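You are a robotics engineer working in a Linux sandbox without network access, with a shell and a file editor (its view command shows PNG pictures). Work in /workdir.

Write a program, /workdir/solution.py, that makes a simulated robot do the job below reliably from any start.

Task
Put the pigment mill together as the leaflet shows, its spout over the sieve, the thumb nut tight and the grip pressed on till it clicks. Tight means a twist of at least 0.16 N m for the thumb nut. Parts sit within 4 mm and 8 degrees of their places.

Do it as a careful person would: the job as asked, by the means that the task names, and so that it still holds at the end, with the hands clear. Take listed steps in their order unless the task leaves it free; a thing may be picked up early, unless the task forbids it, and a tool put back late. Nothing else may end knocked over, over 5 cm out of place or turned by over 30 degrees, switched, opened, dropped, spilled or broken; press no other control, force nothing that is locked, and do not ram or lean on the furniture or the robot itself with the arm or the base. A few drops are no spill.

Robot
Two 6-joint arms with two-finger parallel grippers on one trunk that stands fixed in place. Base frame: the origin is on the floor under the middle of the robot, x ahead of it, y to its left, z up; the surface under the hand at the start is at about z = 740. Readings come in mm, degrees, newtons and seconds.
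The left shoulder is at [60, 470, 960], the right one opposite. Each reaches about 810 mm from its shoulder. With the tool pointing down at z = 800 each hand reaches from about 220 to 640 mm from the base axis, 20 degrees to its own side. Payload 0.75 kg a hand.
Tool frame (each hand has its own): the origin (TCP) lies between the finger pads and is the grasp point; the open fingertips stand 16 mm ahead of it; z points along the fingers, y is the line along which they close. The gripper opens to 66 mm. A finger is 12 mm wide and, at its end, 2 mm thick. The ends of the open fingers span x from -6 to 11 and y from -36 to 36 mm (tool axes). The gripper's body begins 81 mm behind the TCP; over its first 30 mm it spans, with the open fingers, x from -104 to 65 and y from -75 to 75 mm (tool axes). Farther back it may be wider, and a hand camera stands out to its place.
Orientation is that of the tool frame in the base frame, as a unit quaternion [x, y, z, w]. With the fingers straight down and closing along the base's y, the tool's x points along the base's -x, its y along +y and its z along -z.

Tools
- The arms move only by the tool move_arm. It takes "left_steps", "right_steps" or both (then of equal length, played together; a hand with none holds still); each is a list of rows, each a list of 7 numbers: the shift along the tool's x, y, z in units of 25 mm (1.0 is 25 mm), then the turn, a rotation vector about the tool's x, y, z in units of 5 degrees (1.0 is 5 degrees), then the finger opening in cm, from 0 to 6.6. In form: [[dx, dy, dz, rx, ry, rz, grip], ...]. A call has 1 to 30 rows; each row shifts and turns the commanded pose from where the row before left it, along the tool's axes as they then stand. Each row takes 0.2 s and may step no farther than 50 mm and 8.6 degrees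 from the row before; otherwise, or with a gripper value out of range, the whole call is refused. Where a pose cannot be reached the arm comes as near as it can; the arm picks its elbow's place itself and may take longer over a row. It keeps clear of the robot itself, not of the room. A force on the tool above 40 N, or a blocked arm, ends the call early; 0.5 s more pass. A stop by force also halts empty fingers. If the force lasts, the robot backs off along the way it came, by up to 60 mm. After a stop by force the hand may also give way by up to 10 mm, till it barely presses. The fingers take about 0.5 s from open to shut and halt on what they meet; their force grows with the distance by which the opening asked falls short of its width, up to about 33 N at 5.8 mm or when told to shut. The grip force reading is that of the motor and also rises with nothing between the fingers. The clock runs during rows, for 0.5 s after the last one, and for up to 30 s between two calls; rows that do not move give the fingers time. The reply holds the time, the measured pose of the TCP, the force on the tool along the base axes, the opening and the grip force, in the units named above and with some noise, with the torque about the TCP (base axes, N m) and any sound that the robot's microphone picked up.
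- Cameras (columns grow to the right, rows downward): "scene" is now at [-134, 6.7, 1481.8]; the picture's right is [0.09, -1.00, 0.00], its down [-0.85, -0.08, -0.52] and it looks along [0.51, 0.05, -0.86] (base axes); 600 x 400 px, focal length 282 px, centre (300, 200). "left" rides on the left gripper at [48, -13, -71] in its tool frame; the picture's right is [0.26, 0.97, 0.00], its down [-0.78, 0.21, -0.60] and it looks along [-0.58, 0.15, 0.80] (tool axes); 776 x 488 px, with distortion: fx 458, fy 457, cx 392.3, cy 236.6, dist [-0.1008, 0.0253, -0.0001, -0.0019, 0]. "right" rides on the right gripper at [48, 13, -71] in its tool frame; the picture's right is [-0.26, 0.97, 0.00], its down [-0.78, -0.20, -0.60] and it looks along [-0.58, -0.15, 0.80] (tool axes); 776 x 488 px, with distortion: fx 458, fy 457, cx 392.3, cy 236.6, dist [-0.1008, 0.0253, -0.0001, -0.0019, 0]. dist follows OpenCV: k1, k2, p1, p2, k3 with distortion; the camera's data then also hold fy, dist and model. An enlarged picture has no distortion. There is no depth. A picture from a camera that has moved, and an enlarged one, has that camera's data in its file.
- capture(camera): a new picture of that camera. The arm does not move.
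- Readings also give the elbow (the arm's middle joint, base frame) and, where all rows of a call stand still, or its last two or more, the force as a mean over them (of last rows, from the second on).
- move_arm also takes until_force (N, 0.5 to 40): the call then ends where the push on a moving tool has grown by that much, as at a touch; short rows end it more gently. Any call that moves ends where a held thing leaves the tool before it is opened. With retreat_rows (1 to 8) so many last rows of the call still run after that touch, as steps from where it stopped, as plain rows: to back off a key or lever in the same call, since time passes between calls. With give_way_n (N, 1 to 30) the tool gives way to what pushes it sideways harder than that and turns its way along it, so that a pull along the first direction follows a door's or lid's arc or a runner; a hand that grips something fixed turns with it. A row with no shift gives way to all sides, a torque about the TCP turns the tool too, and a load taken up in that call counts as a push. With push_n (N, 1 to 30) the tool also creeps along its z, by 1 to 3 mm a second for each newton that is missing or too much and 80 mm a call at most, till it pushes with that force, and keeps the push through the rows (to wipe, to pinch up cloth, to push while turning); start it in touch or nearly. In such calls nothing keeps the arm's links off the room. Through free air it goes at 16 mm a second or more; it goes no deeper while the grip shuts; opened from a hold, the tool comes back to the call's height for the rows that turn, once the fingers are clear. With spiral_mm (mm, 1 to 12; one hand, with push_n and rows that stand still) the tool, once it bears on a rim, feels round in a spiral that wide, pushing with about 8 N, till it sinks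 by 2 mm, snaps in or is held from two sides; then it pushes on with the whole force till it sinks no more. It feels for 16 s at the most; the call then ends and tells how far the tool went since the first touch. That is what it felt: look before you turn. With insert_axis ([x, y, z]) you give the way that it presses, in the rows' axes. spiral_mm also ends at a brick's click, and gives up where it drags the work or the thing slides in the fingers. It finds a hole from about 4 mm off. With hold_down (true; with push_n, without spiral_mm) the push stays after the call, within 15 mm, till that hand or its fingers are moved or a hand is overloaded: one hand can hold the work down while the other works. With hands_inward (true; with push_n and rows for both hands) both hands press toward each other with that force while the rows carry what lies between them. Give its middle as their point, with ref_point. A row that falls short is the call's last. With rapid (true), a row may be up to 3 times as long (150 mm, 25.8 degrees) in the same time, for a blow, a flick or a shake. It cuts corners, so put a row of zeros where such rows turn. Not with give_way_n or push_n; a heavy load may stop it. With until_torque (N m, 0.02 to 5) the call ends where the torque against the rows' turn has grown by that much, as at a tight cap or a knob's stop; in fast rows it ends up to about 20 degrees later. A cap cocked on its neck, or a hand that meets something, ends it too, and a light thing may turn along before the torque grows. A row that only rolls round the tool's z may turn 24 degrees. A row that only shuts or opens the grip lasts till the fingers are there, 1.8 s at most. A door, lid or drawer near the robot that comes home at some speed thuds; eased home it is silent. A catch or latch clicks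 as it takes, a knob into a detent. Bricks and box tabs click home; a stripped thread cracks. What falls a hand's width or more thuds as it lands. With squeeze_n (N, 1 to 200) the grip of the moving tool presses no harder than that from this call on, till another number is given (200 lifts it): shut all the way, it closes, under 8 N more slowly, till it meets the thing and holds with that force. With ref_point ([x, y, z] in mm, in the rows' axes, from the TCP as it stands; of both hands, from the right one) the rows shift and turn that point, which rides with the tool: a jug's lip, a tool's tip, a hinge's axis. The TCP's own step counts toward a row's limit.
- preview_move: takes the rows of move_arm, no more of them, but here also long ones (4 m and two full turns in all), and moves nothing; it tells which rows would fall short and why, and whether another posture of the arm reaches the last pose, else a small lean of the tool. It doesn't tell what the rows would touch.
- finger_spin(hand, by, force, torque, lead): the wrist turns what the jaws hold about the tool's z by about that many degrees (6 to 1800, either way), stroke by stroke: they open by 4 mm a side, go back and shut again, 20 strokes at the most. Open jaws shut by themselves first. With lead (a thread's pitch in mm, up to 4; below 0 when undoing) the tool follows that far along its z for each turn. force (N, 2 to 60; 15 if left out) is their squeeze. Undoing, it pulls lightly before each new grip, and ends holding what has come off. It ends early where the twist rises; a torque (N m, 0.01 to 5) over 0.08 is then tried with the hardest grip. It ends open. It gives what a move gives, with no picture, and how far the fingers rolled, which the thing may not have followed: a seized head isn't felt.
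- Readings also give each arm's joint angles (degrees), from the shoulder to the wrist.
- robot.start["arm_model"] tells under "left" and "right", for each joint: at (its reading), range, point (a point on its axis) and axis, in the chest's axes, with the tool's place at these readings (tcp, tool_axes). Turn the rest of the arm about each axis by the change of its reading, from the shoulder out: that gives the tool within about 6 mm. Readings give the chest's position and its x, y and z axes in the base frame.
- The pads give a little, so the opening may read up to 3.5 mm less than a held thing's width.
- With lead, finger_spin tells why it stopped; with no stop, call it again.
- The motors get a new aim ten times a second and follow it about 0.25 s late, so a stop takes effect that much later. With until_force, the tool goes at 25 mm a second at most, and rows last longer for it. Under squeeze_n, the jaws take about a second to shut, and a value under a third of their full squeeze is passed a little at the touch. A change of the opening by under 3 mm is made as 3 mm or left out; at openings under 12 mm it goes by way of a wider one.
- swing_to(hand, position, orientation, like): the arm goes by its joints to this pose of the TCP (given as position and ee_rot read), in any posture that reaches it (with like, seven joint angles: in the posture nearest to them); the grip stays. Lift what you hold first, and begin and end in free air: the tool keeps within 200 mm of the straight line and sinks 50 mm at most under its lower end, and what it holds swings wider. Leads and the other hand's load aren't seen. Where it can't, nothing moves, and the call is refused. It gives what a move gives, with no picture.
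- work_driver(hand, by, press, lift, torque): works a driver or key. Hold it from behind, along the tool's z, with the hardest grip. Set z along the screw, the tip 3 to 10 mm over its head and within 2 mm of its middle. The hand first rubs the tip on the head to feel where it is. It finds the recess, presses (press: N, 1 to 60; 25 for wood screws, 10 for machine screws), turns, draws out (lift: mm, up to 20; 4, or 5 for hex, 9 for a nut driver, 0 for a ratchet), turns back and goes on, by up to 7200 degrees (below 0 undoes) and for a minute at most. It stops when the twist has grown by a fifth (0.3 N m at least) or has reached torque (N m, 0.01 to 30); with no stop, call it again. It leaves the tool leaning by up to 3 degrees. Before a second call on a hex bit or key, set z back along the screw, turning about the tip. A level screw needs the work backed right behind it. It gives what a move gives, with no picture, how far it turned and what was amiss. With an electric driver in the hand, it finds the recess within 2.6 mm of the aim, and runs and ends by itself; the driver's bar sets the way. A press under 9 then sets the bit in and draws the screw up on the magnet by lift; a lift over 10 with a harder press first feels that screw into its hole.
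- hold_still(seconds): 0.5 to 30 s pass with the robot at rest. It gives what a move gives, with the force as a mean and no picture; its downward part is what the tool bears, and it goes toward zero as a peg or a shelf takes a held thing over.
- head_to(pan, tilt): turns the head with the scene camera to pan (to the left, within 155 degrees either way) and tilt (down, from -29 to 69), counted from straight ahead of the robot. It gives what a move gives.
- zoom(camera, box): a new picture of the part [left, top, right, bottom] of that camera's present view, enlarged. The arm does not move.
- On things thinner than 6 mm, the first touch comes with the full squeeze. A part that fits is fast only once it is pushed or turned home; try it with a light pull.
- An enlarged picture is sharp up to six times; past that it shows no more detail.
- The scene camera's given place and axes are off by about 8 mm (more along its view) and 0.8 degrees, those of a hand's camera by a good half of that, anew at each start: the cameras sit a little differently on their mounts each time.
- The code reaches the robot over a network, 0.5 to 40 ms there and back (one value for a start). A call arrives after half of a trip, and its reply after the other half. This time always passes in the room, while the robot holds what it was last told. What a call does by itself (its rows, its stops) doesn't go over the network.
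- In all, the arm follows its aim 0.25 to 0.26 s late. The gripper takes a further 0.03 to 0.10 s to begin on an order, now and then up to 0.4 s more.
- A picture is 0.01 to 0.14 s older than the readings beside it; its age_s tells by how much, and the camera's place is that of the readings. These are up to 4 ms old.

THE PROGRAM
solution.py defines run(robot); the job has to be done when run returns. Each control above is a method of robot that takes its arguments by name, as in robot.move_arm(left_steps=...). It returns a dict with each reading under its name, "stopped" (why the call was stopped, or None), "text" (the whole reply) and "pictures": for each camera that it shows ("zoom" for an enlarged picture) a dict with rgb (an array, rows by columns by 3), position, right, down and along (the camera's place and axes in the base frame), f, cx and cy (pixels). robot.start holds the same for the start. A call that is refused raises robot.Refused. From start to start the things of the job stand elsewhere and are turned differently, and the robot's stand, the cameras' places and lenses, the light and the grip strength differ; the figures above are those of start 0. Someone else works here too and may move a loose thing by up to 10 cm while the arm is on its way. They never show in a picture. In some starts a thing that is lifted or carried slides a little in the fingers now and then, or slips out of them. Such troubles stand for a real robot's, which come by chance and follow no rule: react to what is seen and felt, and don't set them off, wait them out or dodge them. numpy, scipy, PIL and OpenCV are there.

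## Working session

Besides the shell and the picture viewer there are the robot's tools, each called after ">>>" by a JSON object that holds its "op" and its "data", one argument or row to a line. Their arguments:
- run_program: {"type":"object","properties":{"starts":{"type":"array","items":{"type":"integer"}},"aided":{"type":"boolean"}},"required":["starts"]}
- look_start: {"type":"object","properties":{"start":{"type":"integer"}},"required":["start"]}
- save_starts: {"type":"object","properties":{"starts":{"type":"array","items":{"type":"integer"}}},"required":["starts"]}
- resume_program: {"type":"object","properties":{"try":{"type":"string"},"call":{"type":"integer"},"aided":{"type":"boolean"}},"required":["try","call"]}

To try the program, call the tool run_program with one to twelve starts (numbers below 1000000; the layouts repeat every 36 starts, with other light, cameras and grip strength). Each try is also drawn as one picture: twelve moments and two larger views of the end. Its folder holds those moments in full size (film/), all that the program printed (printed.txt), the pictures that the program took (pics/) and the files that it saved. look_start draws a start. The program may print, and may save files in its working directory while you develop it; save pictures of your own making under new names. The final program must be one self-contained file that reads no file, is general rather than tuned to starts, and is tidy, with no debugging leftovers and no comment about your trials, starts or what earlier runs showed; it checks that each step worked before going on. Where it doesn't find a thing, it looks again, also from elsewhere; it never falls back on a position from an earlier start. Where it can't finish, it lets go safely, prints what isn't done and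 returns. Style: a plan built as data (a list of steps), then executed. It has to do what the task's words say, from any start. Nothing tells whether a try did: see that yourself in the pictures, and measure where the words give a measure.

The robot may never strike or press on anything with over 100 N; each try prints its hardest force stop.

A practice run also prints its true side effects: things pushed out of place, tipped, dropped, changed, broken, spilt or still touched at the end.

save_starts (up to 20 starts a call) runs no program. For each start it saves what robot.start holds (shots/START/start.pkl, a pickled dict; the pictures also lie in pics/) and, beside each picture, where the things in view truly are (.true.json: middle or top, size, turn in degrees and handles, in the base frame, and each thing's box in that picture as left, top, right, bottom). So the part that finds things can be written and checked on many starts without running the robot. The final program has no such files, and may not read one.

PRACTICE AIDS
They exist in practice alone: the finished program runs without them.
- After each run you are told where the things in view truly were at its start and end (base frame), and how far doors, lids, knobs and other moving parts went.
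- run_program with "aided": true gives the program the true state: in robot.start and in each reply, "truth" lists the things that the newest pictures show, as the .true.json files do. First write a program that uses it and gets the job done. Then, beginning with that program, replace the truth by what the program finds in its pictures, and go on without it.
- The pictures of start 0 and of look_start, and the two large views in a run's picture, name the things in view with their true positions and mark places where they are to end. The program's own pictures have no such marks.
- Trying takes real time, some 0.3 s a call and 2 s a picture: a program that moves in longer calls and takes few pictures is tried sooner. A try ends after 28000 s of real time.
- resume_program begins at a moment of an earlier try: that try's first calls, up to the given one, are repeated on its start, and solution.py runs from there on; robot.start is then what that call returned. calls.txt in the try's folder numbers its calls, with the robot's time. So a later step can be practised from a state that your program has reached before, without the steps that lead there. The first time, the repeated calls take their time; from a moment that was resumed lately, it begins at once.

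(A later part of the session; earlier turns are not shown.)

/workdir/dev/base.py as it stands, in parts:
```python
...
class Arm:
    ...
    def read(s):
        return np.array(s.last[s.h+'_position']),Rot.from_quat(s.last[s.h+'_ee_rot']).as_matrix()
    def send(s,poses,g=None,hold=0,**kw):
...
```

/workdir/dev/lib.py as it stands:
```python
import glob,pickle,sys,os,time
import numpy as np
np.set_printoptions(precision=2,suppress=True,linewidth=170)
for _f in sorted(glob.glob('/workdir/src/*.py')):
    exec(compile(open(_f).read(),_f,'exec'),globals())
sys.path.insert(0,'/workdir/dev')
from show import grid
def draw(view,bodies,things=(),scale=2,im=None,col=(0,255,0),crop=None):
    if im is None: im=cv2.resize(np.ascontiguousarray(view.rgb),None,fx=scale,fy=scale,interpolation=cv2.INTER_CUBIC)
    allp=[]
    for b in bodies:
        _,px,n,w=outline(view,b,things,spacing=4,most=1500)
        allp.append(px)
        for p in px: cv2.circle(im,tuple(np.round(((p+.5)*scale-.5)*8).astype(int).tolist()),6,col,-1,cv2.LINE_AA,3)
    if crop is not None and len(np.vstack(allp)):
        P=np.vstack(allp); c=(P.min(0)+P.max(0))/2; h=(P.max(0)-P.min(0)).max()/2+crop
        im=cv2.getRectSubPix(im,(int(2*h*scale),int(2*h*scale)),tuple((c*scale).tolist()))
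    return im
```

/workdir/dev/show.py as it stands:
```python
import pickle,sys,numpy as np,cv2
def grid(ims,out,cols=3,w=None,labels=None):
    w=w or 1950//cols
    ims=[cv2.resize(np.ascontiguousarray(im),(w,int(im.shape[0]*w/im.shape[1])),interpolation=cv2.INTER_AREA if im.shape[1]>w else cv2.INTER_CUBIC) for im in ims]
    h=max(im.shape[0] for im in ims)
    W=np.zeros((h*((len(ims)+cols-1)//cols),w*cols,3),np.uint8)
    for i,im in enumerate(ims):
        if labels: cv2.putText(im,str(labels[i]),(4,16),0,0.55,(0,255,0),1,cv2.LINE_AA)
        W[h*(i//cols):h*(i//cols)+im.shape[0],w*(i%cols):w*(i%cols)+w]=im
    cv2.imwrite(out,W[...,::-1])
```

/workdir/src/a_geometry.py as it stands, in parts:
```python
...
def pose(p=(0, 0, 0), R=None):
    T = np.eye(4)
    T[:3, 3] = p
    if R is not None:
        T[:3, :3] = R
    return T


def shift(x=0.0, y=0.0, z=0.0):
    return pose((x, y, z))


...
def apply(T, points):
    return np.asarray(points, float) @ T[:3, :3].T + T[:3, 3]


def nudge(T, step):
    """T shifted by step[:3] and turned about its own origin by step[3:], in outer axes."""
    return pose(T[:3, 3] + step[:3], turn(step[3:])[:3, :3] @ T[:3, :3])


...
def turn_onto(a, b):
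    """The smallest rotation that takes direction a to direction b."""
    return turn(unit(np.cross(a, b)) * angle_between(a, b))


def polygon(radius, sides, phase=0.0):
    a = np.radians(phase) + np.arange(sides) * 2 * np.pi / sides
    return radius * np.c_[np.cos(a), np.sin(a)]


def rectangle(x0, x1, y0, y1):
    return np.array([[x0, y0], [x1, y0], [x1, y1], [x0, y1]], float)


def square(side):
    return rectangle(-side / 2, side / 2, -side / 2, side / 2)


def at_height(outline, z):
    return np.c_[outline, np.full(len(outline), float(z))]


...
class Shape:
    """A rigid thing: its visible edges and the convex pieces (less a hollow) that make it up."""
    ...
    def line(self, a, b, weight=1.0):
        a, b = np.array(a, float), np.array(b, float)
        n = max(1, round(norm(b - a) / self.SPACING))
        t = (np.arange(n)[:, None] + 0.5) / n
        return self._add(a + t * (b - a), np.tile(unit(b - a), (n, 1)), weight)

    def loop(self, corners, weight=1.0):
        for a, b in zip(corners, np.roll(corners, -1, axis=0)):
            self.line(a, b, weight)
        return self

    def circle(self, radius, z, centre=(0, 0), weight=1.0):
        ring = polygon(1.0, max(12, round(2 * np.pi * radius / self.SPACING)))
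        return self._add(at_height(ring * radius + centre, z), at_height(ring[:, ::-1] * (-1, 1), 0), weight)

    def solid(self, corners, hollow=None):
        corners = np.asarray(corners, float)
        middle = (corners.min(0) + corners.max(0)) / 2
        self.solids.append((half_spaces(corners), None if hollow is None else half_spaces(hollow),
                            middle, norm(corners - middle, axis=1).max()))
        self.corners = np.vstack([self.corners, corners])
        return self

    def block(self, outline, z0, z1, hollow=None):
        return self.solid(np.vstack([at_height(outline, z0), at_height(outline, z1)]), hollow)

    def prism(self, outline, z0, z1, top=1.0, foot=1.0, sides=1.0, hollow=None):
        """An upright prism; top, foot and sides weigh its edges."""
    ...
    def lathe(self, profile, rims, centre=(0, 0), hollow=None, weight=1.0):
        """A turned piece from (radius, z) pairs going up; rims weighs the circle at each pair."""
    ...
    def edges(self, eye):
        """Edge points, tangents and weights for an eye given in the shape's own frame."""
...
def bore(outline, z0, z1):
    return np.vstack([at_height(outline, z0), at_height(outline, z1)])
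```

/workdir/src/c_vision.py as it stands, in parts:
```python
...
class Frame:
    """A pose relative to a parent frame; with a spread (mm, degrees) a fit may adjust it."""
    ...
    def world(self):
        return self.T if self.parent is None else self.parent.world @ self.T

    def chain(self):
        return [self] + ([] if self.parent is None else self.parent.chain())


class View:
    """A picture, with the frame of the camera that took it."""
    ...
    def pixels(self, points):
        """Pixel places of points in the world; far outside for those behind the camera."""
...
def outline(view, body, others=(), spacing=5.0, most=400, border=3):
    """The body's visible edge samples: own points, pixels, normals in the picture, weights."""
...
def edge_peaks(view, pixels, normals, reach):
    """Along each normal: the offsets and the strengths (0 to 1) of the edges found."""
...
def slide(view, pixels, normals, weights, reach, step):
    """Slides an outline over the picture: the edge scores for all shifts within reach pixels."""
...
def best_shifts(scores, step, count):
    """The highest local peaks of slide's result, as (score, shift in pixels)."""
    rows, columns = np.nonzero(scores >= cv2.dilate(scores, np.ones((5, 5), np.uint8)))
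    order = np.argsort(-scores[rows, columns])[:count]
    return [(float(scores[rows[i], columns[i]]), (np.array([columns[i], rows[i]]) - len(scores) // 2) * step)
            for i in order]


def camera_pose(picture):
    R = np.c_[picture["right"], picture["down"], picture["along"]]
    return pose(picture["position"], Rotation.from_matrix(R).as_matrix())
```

View /workdir/m.png

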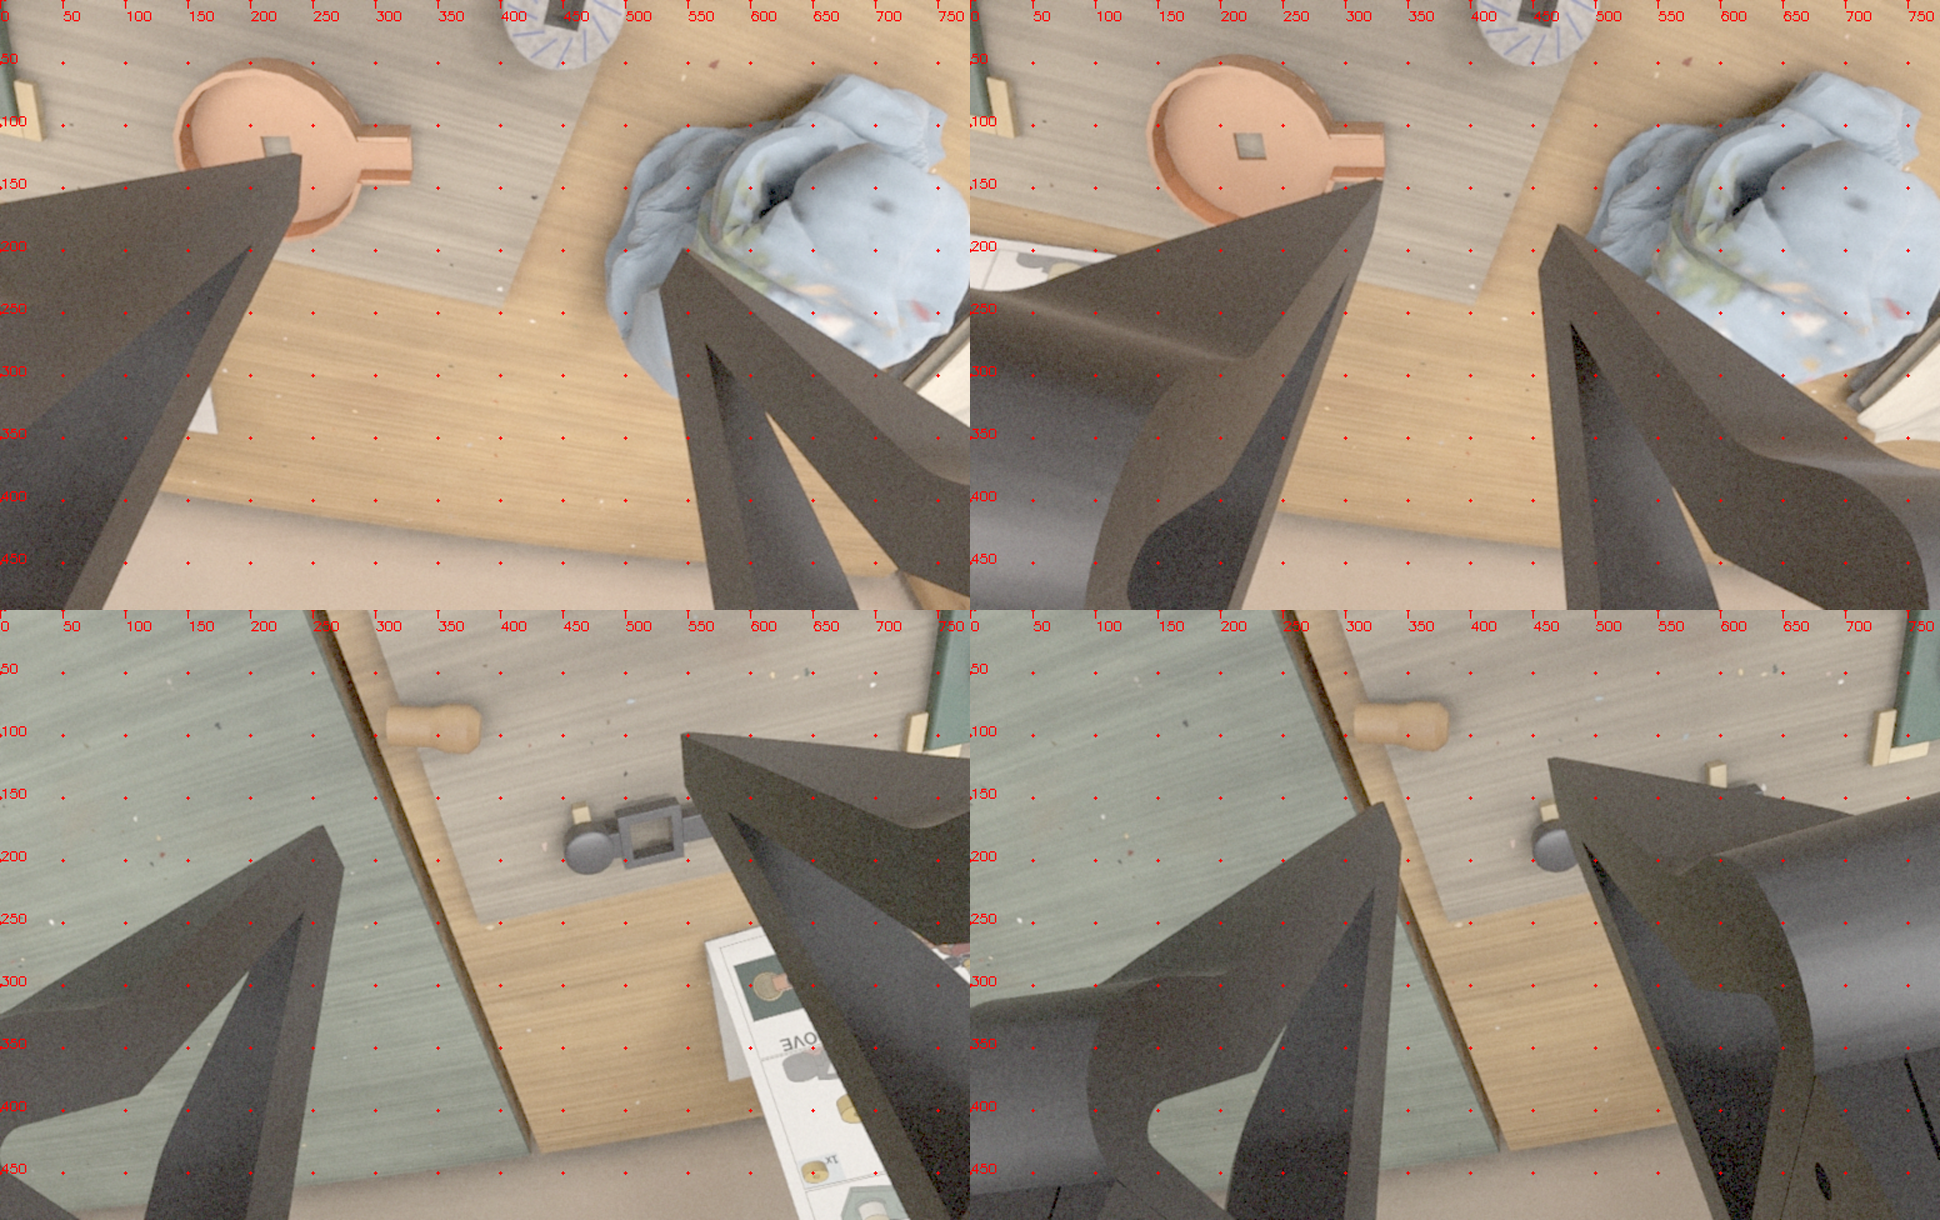

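```bash
cd /workdir; cat >> dev/lib.py <<'E'
from scipy.spatial import cKDTree
def bundle(items,P,free,reaches=(6,4,3,2,2),sig=2.0,most=500,spacing=4,verbose=True):
    """items: (view, body, others); bodies have .make(P)->Shape"""
    loose=[]
    for v,b,o in items:
        for f in v.frame.chain()+b.chain():
            if f.spread is not None and f not in loose: loose.append(f)
    n=6*len(loose); m=len(free); P0=dict(P)
    stiff=np.r_[np.concatenate([f.spread for f in loose]+[[]]),np.full(m,sig)]**-2.
    for reach in reaches:
        cache={}
        def shp(mk,k=None):
            if (mk,k) not in cache: cache[mk,k]=mk(P if k is None else {**P,k:P[k]+0.1})
            return cache[mk,k]
        for v,b,o in items:
            for x in [b,*o]:
                if hasattr(x,'make'): x.shape=shp(x.make)
        terms=[]
        for v,b,o in items:
            own,px,nm,w=outline(v,b,o,spacing,most)
            if len(own)<4: terms.append(None); continue
            pts=apply(b.world,own)
            slope=np.stack([((v.pixels(pts+0.01*d)-px)*nm).sum(1) for d in np.eye(3)],1)*100
            idx=[];cols=[]
            for i,f in enumerate(loose):
                sg=(f in b.chain())-(f in v.frame.chain())
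                if sg:
                    ax=np.eye(3) if f.parent is None else f.parent.world[:3,:3]
                    cols.append(sg*np.c_[slope@ax,np.radians(np.cross(pts-f.world[:3,3],slope))@ax]); idx+=range(6*i,6*i+6)
            if hasattr(b,'make'):
                eye=apply(inv(b.world),v.frame.world[:3,3])
                E0,T0,_=b.shape.edges(eye); t0=T0[cKDTree(E0).query(own)[1]]
                for j,k in enumerate(free):
                    E,T,_=shp(b.make,k).edges(eye)
                    if E.shape==E0.shape and np.allclose(E,E0): continue
                    dd,ii=cKDTree(np.c_[E,T*3]).query(np.c_[own,t0*3])
                    d=E[ii]-own; d-=T[ii]*(d*T[ii]).sum(1)[:,None]
                    # curvature correction for circles
                    d=np.where((dd<0.6)[:,None],d,0)
                    cols.append(((d@b.world[:3,:3].T)*slope).sum(1)[:,None]/0.1); idx.append(n+j)
            terms.append((np.array(idx),np.hstack(cols),w,*edge_peaks(v,px,nm,reach)))
        drift=np.r_[np.concatenate([gap(f.expected,f.T) for f in loose]+[[]]),[P[k]-P0[k] for k in free]]
        step=np.zeros(n+m)
        for width in np.geomspace(0.6*reach,max(0.2*reach,0.55),7):
            H,g,sc=np.diag(stiff),-stiff*drift,[]
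            for t in terms:
                if t is None: sc.append(0); continue
                idx,J,w,pl,st=t
                miss=pl-(J@step[idx])[:,None]; pull=st**2*np.exp(-.5*(miss/width)**2)
                tr=w[:,None]*pull/(pull.sum(1,keepdims=True)+.15)/(1+width**2)
                H[np.ix_(idx,idx)]+=J.T@(J*tr.sum(1)[:,None]); g[idx]+=J.T@(tr*pl).sum(1)
                sc.append((st*np.exp(-.5*miss**2)).max(1)@w/w.sum())
            step=np.linalg.solve(H,g)
        sd=np.sqrt(np.diag(inv(H)))
        for i,f in enumerate(loose): f.T=nudge(f.T,step[6*i:6*i+6]); f.doubt=sd[6*i:6*i+6]
        for j,k in enumerate(free): P[k]+=step[n+j]
    if verbose: print('score',np.mean(sc).round(3),np.min(sc).round(2),' '.join(f'{k}={P[k]:.2f}({sd[n+j]:.2f})' for j,k in enumerate(free)))
    for v,b,o in items:
        if hasattr(b,'make'): b.shape=b.make(P)
    return np.array(sc)
def toolpose(r,h): return pose(r[h+'_position'],Rotation.from_quat(r[h+'_ee_rot']).as_matrix())
E
cat > /tmp/t.py <<'E'
exec(open('/workdir/dev/lib.py').read())
from scipy.optimize import least_squares
MO={}
for h in('left','right'):
    M=[]
    for s in range(20):
        r=pickle.load(open(f'shots/{s}/start.pkl','rb')); M.append(gap(np.eye(4),inv(toolpose(r,h))@camera_pose(r['pictures'][h])))
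    print(h,np.mean(M,0),np.std(M,0)); MO[h]=nudge(np.eye(4),np.mean(M,0))
pickle.dump(MO,open('dev/mount.pkl','wb'))
D=pickle.load(open('runs/004_start13/data.pkl','rb'))['D']
def tri(h,obs):
    v=View(D[27 if h=='left' else 63]['pic'],Frame(MO[h]))
    f=lambda p: np.concatenate([v.pixels(p+[0,y,0])-px for y,px in obs])
    r=least_squares(f,[0,0,10]); print(r.x,r.fun)
tri('left',[(-33,(240,123)),(-15,(327,144))]);tri('left',[(-33,(238,165)),(-15,(322,183))])
tri('left',[(33,(548,199)),(15,(470,179))]);tri('left',[(33,(528,229)),(15,(454,215))])
tri('right',[(-33,(258,172)),(-15,(329,153))]);tri('right',[(-33,(274,204)),(-15,(344,188))])
tri('right',[(33,(545,99)),(15,(462,118))]);tri('right',[(33,(547,140)),(15,(469,158))])
v=View(D[27]['pic'],Frame(MO['left']))
def onplane(px,y):
    e=v.frame.world[:3,3];d=v.ray(px);return e+d*(y-e[1])/d[1]
print([onplane(p,35) for p in ((548,199),(528,229),(571,487),(735,375),(565,275))])
tri('left',[(33,(735,375)),(15,(605,358))])
tri('left',[(33,(720,312)),(15,(590,276))])
E
python3 /tmp/t.py
```

```text
left [ 48.08 -12.73 -71.26 -31.15 -23.98  72.42] [0.38 0.53 0.16 0.06 0.05 0.06]
right [ 48.13  12.66 -72.21 -25.7  -33.35 100.82] [0.37 0.36 0.22 0.07 0.09 0.06]
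[ 5.24 -0.21 15.71] [-0.11  0.47  0.11 -0.47]
[-3.58  0.41 14.35] [ 0.06 -0.27 -0.06  0.27]
[ 7.04 -0.16 11.31] [ 0.09 -0.35 -0.08  0.34]
[-3.12  0.24 13.36] [-0.33  1.42  0.31 -1.37]
[ 5.95  1.57 23.68] [-0.13 -0.5   0.12  0.48]
[-2.6   2.52 21.71] [ 0.06  0.27 -0.06 -0.26]
[ 7.51  2.66 21.67] [-0.04 -0.18  0.04  0.18]
[-2.71  2.58 22.4 ] [ 0.04  0.2  -0.05 -0.2 ]
[array([ 5.03, 35.  , 15.17]), array([-4.79, 35.  , 16.79]), array([-17.45,  35.  , -38.47]), array([ 18.2 ,  35.  , -42.07]), array([ 0.11, 35.  , -5.2 ])]
[ 16.63   4.21 -40.88] [-0.33  2.07  0.31 -1.89]
[ 22.33   0.84 -35.76] [ 0.9  -4.25 -0.82  3.88]
```

```bash
cd /workdir; cat > /tmp/t.py <<'E'
exec(open('/workdir/dev/lib.py').read())
MO=pickle.load(open('dev/mount.pkl','rb'))
P=dict(xa=5.5,xb=-4.3,zt=16,xc=17.5,xd=-17.5,t0=2,t1=14,y0=0.3,xo=17.5,ta=2,yb=0)
def mk(sg):
    def make(P):
        s=Shape(); y0=P['y0']
        V=lambda x,y,z:np.array([x,sg*(y+y0),z])
        A,B,C,Dd=V(P['xa'],0,P['zt']),V(P['xb'],0,P['zt']),V(P['xc'],P['yb'],-35),V(P['xd'],P['yb'],-35)
        A2,B2,C2,D2=V(P['xa'],P['t0'],P['zt']),V(P['xb'],P['t0'],P['zt']),V(P['xo'],P['t1'],-35),V(P['xd'],P['t1'],-35)
        s.line(A,B).line(B,Dd).line(A2,A2+(C2-A2)*0.8).line(A,A2)
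        return s.solid([A,B,C,Dd,A2,B2,C2,D2])
    return make
MK={1:mk(1),-1:mk(-1)}
items=[];cams=[]
def add(pic,cam,w):
    v=View(pic,cam); fs=[]
    for sg in(1,-1):
        f=Frame(shift(y=sg*w/2),shape=MK[sg](P)); f.make=MK[sg]; fs.append(f)
    return [(v,f,fs) for f in fs]
def coarse(its):
    v=its[0][0]; o=[outline(v,b,fs) for _,b,fs in its]
    px,n,w=[np.concatenate([x[i] for x in o]) for i in(1,2,3)]
    sc,sh=best_shifts(slide(v,px,n,w,60,4),4,1)[0]
    c=v.pixels(np.array([0,0,5.])); v.frame.T[:3,3]+=(v.ray(c)-v.ray(c+sh))*90
for s in('13','15'):
    D=pickle.load(open(f'runs/004_start{s}/data.pkl','rb'))['D']
    for h in MO:
        cam=Frame(MO[h],(4,.5)); cams.append(cam); first=True
        for d in D:
            if d['cam']==h and d['tag']=='finger' and d['read'][h+'_width']>10:
                it=add(d['pic'],cam,d['read'][h+'_width']); items+=it
                if first: coarse(it); first=False
for s in range(20):
    r=pickle.load(open(f'shots/{s}/start.pkl','rb'))
    for h in MO:
        cam=Frame(MO[h],(4,.5)); cams.append(cam); it=add(r['pictures'][h],cam,r[h+'_width']); items+=it; coarse(it)
bundle(items,P,list(P),reaches=(40,30,20,12,8,4),sig=3)
sc=bundle(items,P,list(P),sig=3)
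print(sc.round(2))
G=np.array([gap(c.expected,c.T) for c in cams]);print(G[:4],G[::2].mean(0),G[1::2].mean(0),G.std(0),cams[0].doubt,cams[-1].doubt)
grid([draw(items[i][0],items[i][2],items[i][2],scale=1) for i in (0,4,6,8,12,14)],'m.png',3)
E
python3 /tmp/t.py
```

```text
score 0.909 0.17 xa=7.14(0.57) xb=-2.77(0.57) zt=15.59(0.59) xc=17.50(3.00) xd=-21.07(0.60) t0=1.72(0.06) t1=24.26(0.30) y0=0.04(0.02) xo=17.15(0.58) ta=2.00(3.00) yb=5.08(0.07)
score 0.909 0.18 xa=7.14(0.57) xb=-2.77(0.57) zt=15.81(0.59) xc=17.50(3.00) xd=-21.17(0.60) t0=1.72(0.05) t1=24.42(0.29) y0=0.03(0.02) xo=17.17(0.58) ta=2.00(3.00) yb=5.11(0.07)
[0.91 0.95 0.92 0.92 0.93 0.95 0.88 0.79 0.9  0.97 0.91 0.96 0.89 0.94 0.84 0.86 0.88 0.95 0.93 0.95 0.92 0.93 0.91 0.93 0.93 0.96 0.94 0.98 0.84 0.87 0.92 0.86 0.95
 0.92 0.91 0.96 0.93 0.94 0.93 0.95 0.89 0.95 0.95 0.97 0.58 0.18 0.9  0.96 0.94 0.94 0.92 0.96 0.93 0.95 0.94 0.95 0.94 0.92 0.92 0.96 0.92 0.94 0.91 0.97 0.92 0.96
 0.98 0.95 0.94 0.96 0.88 0.94 0.94 0.93 0.95 0.93 0.94 0.91 0.93 0.93 0.93 0.95 0.94 0.93 0.93 0.95 0.94 0.95 0.58 0.19 0.93 0.96 0.93 0.93 0.91 0.96 0.95 0.94 0.89
 0.95 0.9  0.91 0.92 0.93 0.91 0.93 0.95 0.94 0.97 0.94 0.88 0.92]
[[ 1.59 -0.75  1.97  0.01 -0.24 -0.19]
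 [ 0.17 -2.02 -6.32 -0.01 -0.04  0.55]
 [ 2.19  0.85 -1.77 -0.29  0.48 -0.04]
 [-2.7  -3.97  3.91 -0.11 -0.75  0.09]] [ 0.78 -0.34 -0.48 -0.09  0.12 -0.02] [-0.78 -0.21  0.46  0.05 -0.09  0.07] [3.67 2.29 4.29 0.25 0.34 0.31] [0.56 0.09 0.59 0.04 0.09 0.04] [0.57 0.25 0.61 0.11 0.12 0.09]
```

View /workdir/m.png

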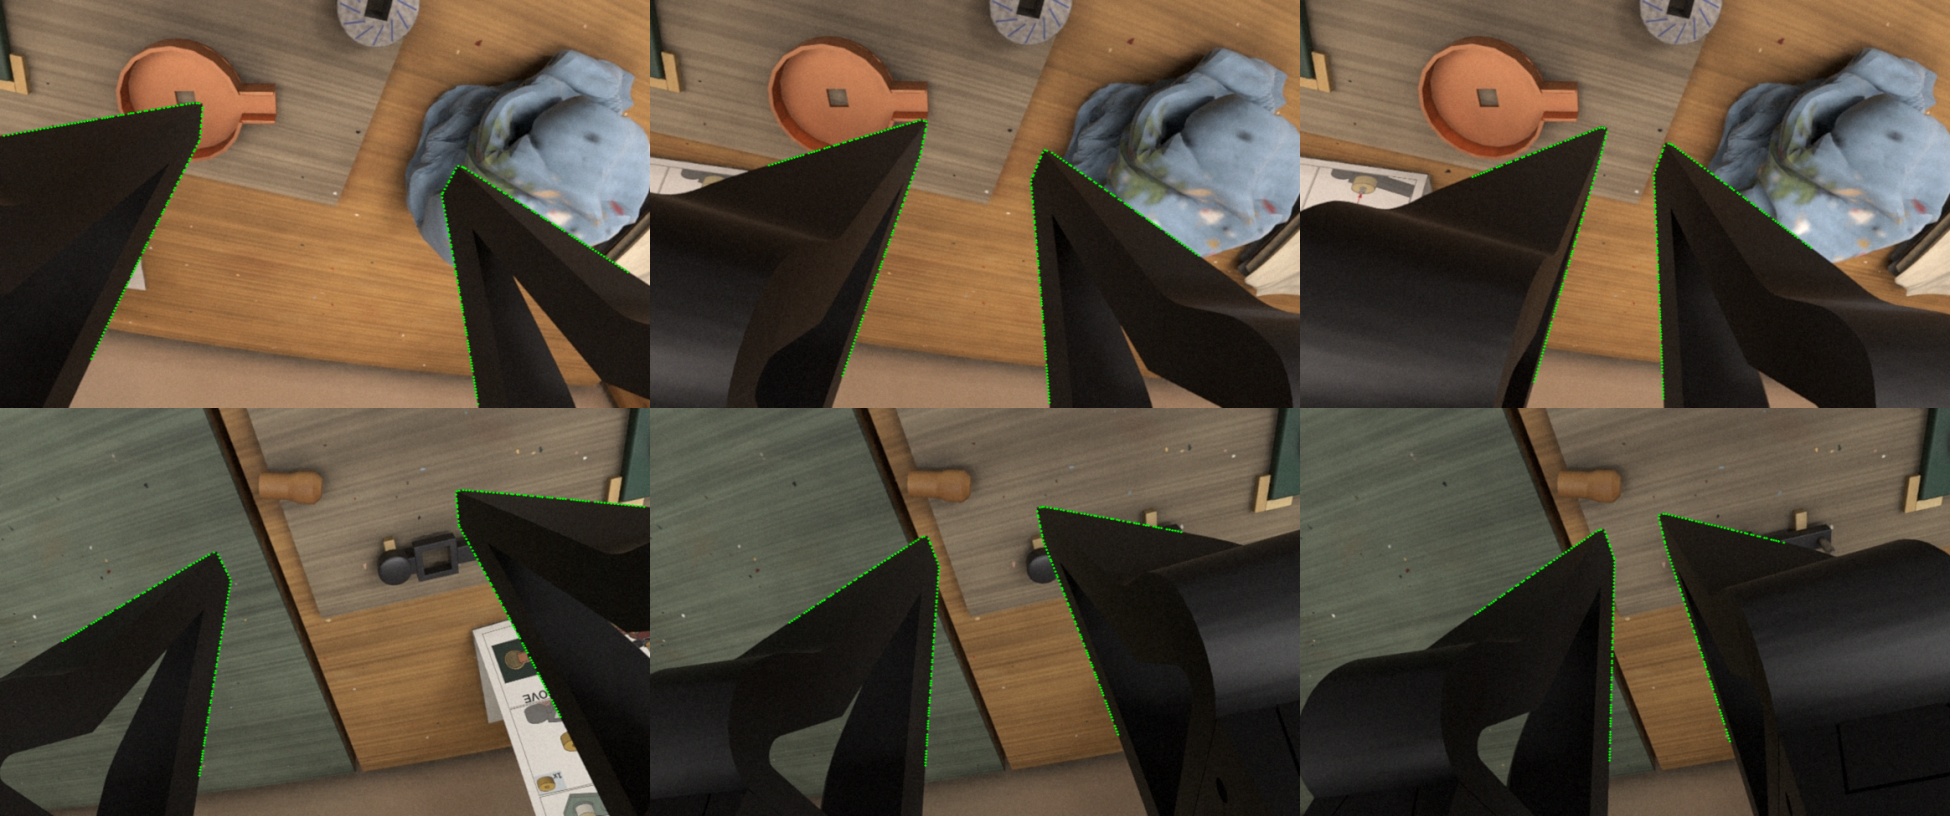

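```bash
cd /workdir; cat >> dev/lib.py <<'E'
MO=pickle.load(open('/workdir/dev/mount.pkl','rb'))
def _finger(sg):
    s=Shape(); V=lambda x,y,z:np.array([x,sg*y,z])
    A,B,C,Dd=V(7.1,0,16),V(-2.8,0,16),V(17.1,5.1,-35),V(-21.2,5.1,-35)
    A2,B2,C2,D2=V(7.1,1.75,16),V(-2.8,1.75,16),V(17.1,24.5,-35),V(-21.2,24.5,-35)
    s.line(A,B).line(B,Dd).line(A2,A2+(C2-A2)*0.8).line(A,A2).solid([A,B,C,Dd,A2,B2,C2,D2])
    s.solid([V(x,y,z) for x,z in((16,-28),(23,-40),(23,-62),(-28,-62),(-20,-28)) for y in(5,33)])
    s.slack=-0.6
    return s
FING={1:_finger(1),-1:_finger(-1)}
def fingers(tool,w): return [Frame(shift(y=sg*w/2),parent=tool,shape=FING[sg]) for sg in(1,-1)]
def calib(D,h):
    cam=Frame(MO[h],(4,.35)); pairs=[]
    for d in D:
        if d['cam']==h and d['tag']=='finger' and d['read'][h+'_width']>10:
            v=View(d['pic'],cam); fs=fingers(None,d['read'][h+'_width'])
            if not pairs:
                o=[outline(v,b,fs) for b in fs]; px,n,w=[np.concatenate([x[i] for x in o]) for i in(1,2,3)]
                sc,sh=best_shifts(slide(v,px,n,w,60,4),4,1)[0]
                c=v.pixels(np.array([0,0,5.])); v.frame.T[:3,3]+=(v.ray(c)-v.ray(c+sh))*90
            pairs+=[(v,f) for f in fs]
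    sc=fit(pairs,reaches=(30,20,12,8,4,2,2))
    assert min(s for s,n in sc)>0.6,sc
    return cam.T
def aim(v,tool,b,others,reach=100):
    _,px,n,w=outline(v,b,others)
    sc,sh=best_shifts(slide(v,px,n,w,reach,4),4,1)[0]
    c=px.mean(0); R=turn_onto(v.ray(c+sh),v.ray(c)); e=v.frame.world[:3,3]
    tool.T=pose(e)@R@pose(-e)@tool.T
def handview(d,mount,spread=(10,3)):
    h=d['cam']; tool=Frame(camera_pose(d['pic'])@inv(MO[h]),spread)
    return View(d['pic'],Frame(mount,parent=tool)),tool,fingers(tool,d['read'][h+'_width'])
E
cat > /tmp/stand.py <<'E'
exec(open('/workdir/dev/lib.py').read())
P=dict(px=55,py0=-135,py1=55,ph=12,ry=-90,ro=30,ri=26,rh=18,cr=34,ch=22,colr=18.5,fr=32,f0=64,f1=68,sq=16,s1=96,s2=99,sq2=11,sr=3.9,t0=163,t1=167,tr=2,bh=8,bx=56,by0=-136,by1=56,bw=10,bl=25,bm=25,rx=0)
def make(P):
    s=Shape()
    s.prism(rectangle(-P['px'],P['px'],P['py0'],P['py1']),0,P['ph'],top=0.4,foot=0.4,sides=0)
    c=(P['rx'],P['ry'])
    s.lathe([(P['ro'],P['ph']),(P['ro'],P['rh'])],[1,1],centre=c,hollow=bore(polygon(P['ri'],20)+c,0,30)).circle(P['ri'],P['rh'],c).circle(P['ri'],P['ph'],c)
    s.lathe([(P['cr'],P['ph']),(P['colr'],P['ch']),(P['colr'],P['f0']),(P['fr'],P['f0']),(P['fr'],P['f1'])],[.5,1,0,1,1])
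    s.prism(square(P['sq']),P['f1'],P['s1'])
    s.solid(np.vstack([at_height(square(P['sq']),P['s1']),at_height(square(P['sq2']),P['s2'])])).loop(at_height(square(P['sq2']),P['s2']),.5)
    s.lathe([(P['sr'],P['s2']),(P['sr'],P['t0']),(P['tr'],P['t1'])],[0,0,1])
    for sx in(1,-1):
        for y,sy in((P['by0'],-1),(P['by1'],1)):
            x=sx*P['bx'];w=P['bw']
            L=np.array([(x+sx*w,y+sy*w),(x-sx*P['bl'],y+sy*w),(x-sx*P['bl'],y),(x,y),(x,y-sy*P['bm']),(x+sx*w,y-sy*P['bm'])])
            s.loop(at_height(L,P['bh'])).loop(at_height(L,0),.5)
            s.block(np.array([L[0],L[1],L[2],(x+sx*w,y)]),0,P['bh']).block(np.array([L[3],L[4],L[5],(x+sx*w,y)]),0,P['bh'])
    return s
items=[];meta=[]
for run in('13','15'):
    D=pickle.load(open(f'runs/004_start{run}/data.pkl','rb'))['D']
    M={h:calib(D,h) for h in MO}
    b=Frame(pose((474,40,752)),shape=make(P)); b.make=make
    for d in D:
        if d['tag']!='stand': continue
        if d['cam']=='scene': tool=Frame(camera_pose(d['pic']),(8,.8)); v=View(d['pic'],tool); fs=[]
        else: v,tool,fs=handview(d,M[d['cam']])
        aim(v,tool,b,fs); fit([(v,b)],fs,reaches=(12,8,6,4))
        items.append((v,b,fs)); meta.append((run,d,tool))
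free=[k for k in P if k not in('px','py0','py1')]
bundle(items,P,free,reaches=(6,5,4,3),most=400)
sc=bundle(items,P,list(P),reaches=(4,3,2,2),most=500,sig=1);print(sc)
pickle.dump([(r,d['cam'],d['read'],d['cmd'],t.expected,t.T,t.doubt,s) for (r,d,t),s in zip(meta,sc)],open('dev/poses.pkl','wb'))
grid([draw(items[i][0],[items[i][1]],items[i][2],scale=3,crop=5) for i in (0,3,8,20)],'m.png',2,w=900)
E
time python3 /tmp/stand.py
```

```text
score 0.673 0.6 ph=10.71(0.06) ry=-88.64(0.04) ro=30.99(0.02) ri=26.54(0.03) rh=10.99(0.07) cr=33.98(0.04) ch=22.82(0.10) colr=19.29(0.04) fr=32.15(0.02) f0=65.82(0.08) f1=69.75(0.07) sq=16.08(0.05) s1=97.09(0.09) s2=100.28(0.12) sq2=12.08(0.16) sr=3.69(0.02) t0=164.45(0.60) t1=167.57(0.11) tr=2.84(0.08) bh=5.88(0.06) bx=56.50(0.04) by0=-137.19(0.05) by1=56.66(0.05) bw=10.22(0.03) bl=25.22(0.06) bm=25.17(0.06) rx=0.47(0.03)
score 0.679 0.61 px=54.34(0.11) py0=-134.68(0.28) py1=54.50(0.12) ph=10.76(0.05) ry=-88.33(0.18) ro=30.76(0.07) ri=26.49(0.06) rh=10.99(0.06) cr=33.73(0.08) ch=22.86(0.09) colr=19.20(0.06) fr=31.92(0.07) f0=65.54(0.15) f1=69.46(0.15) sq=15.98(0.05) s1=96.65(0.21) s2=99.80(0.22) sq2=11.99(0.14) sr=3.66(0.02) t0=164.27(0.50) t1=166.63(0.35) tr=2.79(0.07) bh=5.97(0.05) bx=56.12(0.12) by0=-136.47(0.28) by1=56.18(0.12) bw=10.14(0.04) bl=25.03(0.07) bm=25.01(0.07) rx=0.42(0.03)
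[0.77 0.72 0.74 0.71 0.64 0.66 0.67 0.7  0.68 0.68 0.64 0.69 0.68 0.68 0.69 0.69 0.67 0.64 0.64 0.65 0.7  0.62 0.66 0.7  0.66 0.67 0.72 0.63 0.72 0.7  0.71 0.71 0.61
 0.74 0.69 0.72 0.69 0.64 0.64 0.64 0.69 0.64 0.67 0.64 0.69 0.67 0.66 0.65 0.68 0.65 0.65 0.66 0.66 0.72 0.64 0.68 0.72 0.66 0.7  0.74 0.65 0.75 0.7  0.72 0.73 0.63]
real	1m6.609s
user	1m6.165s
sys	0m1.504s
```

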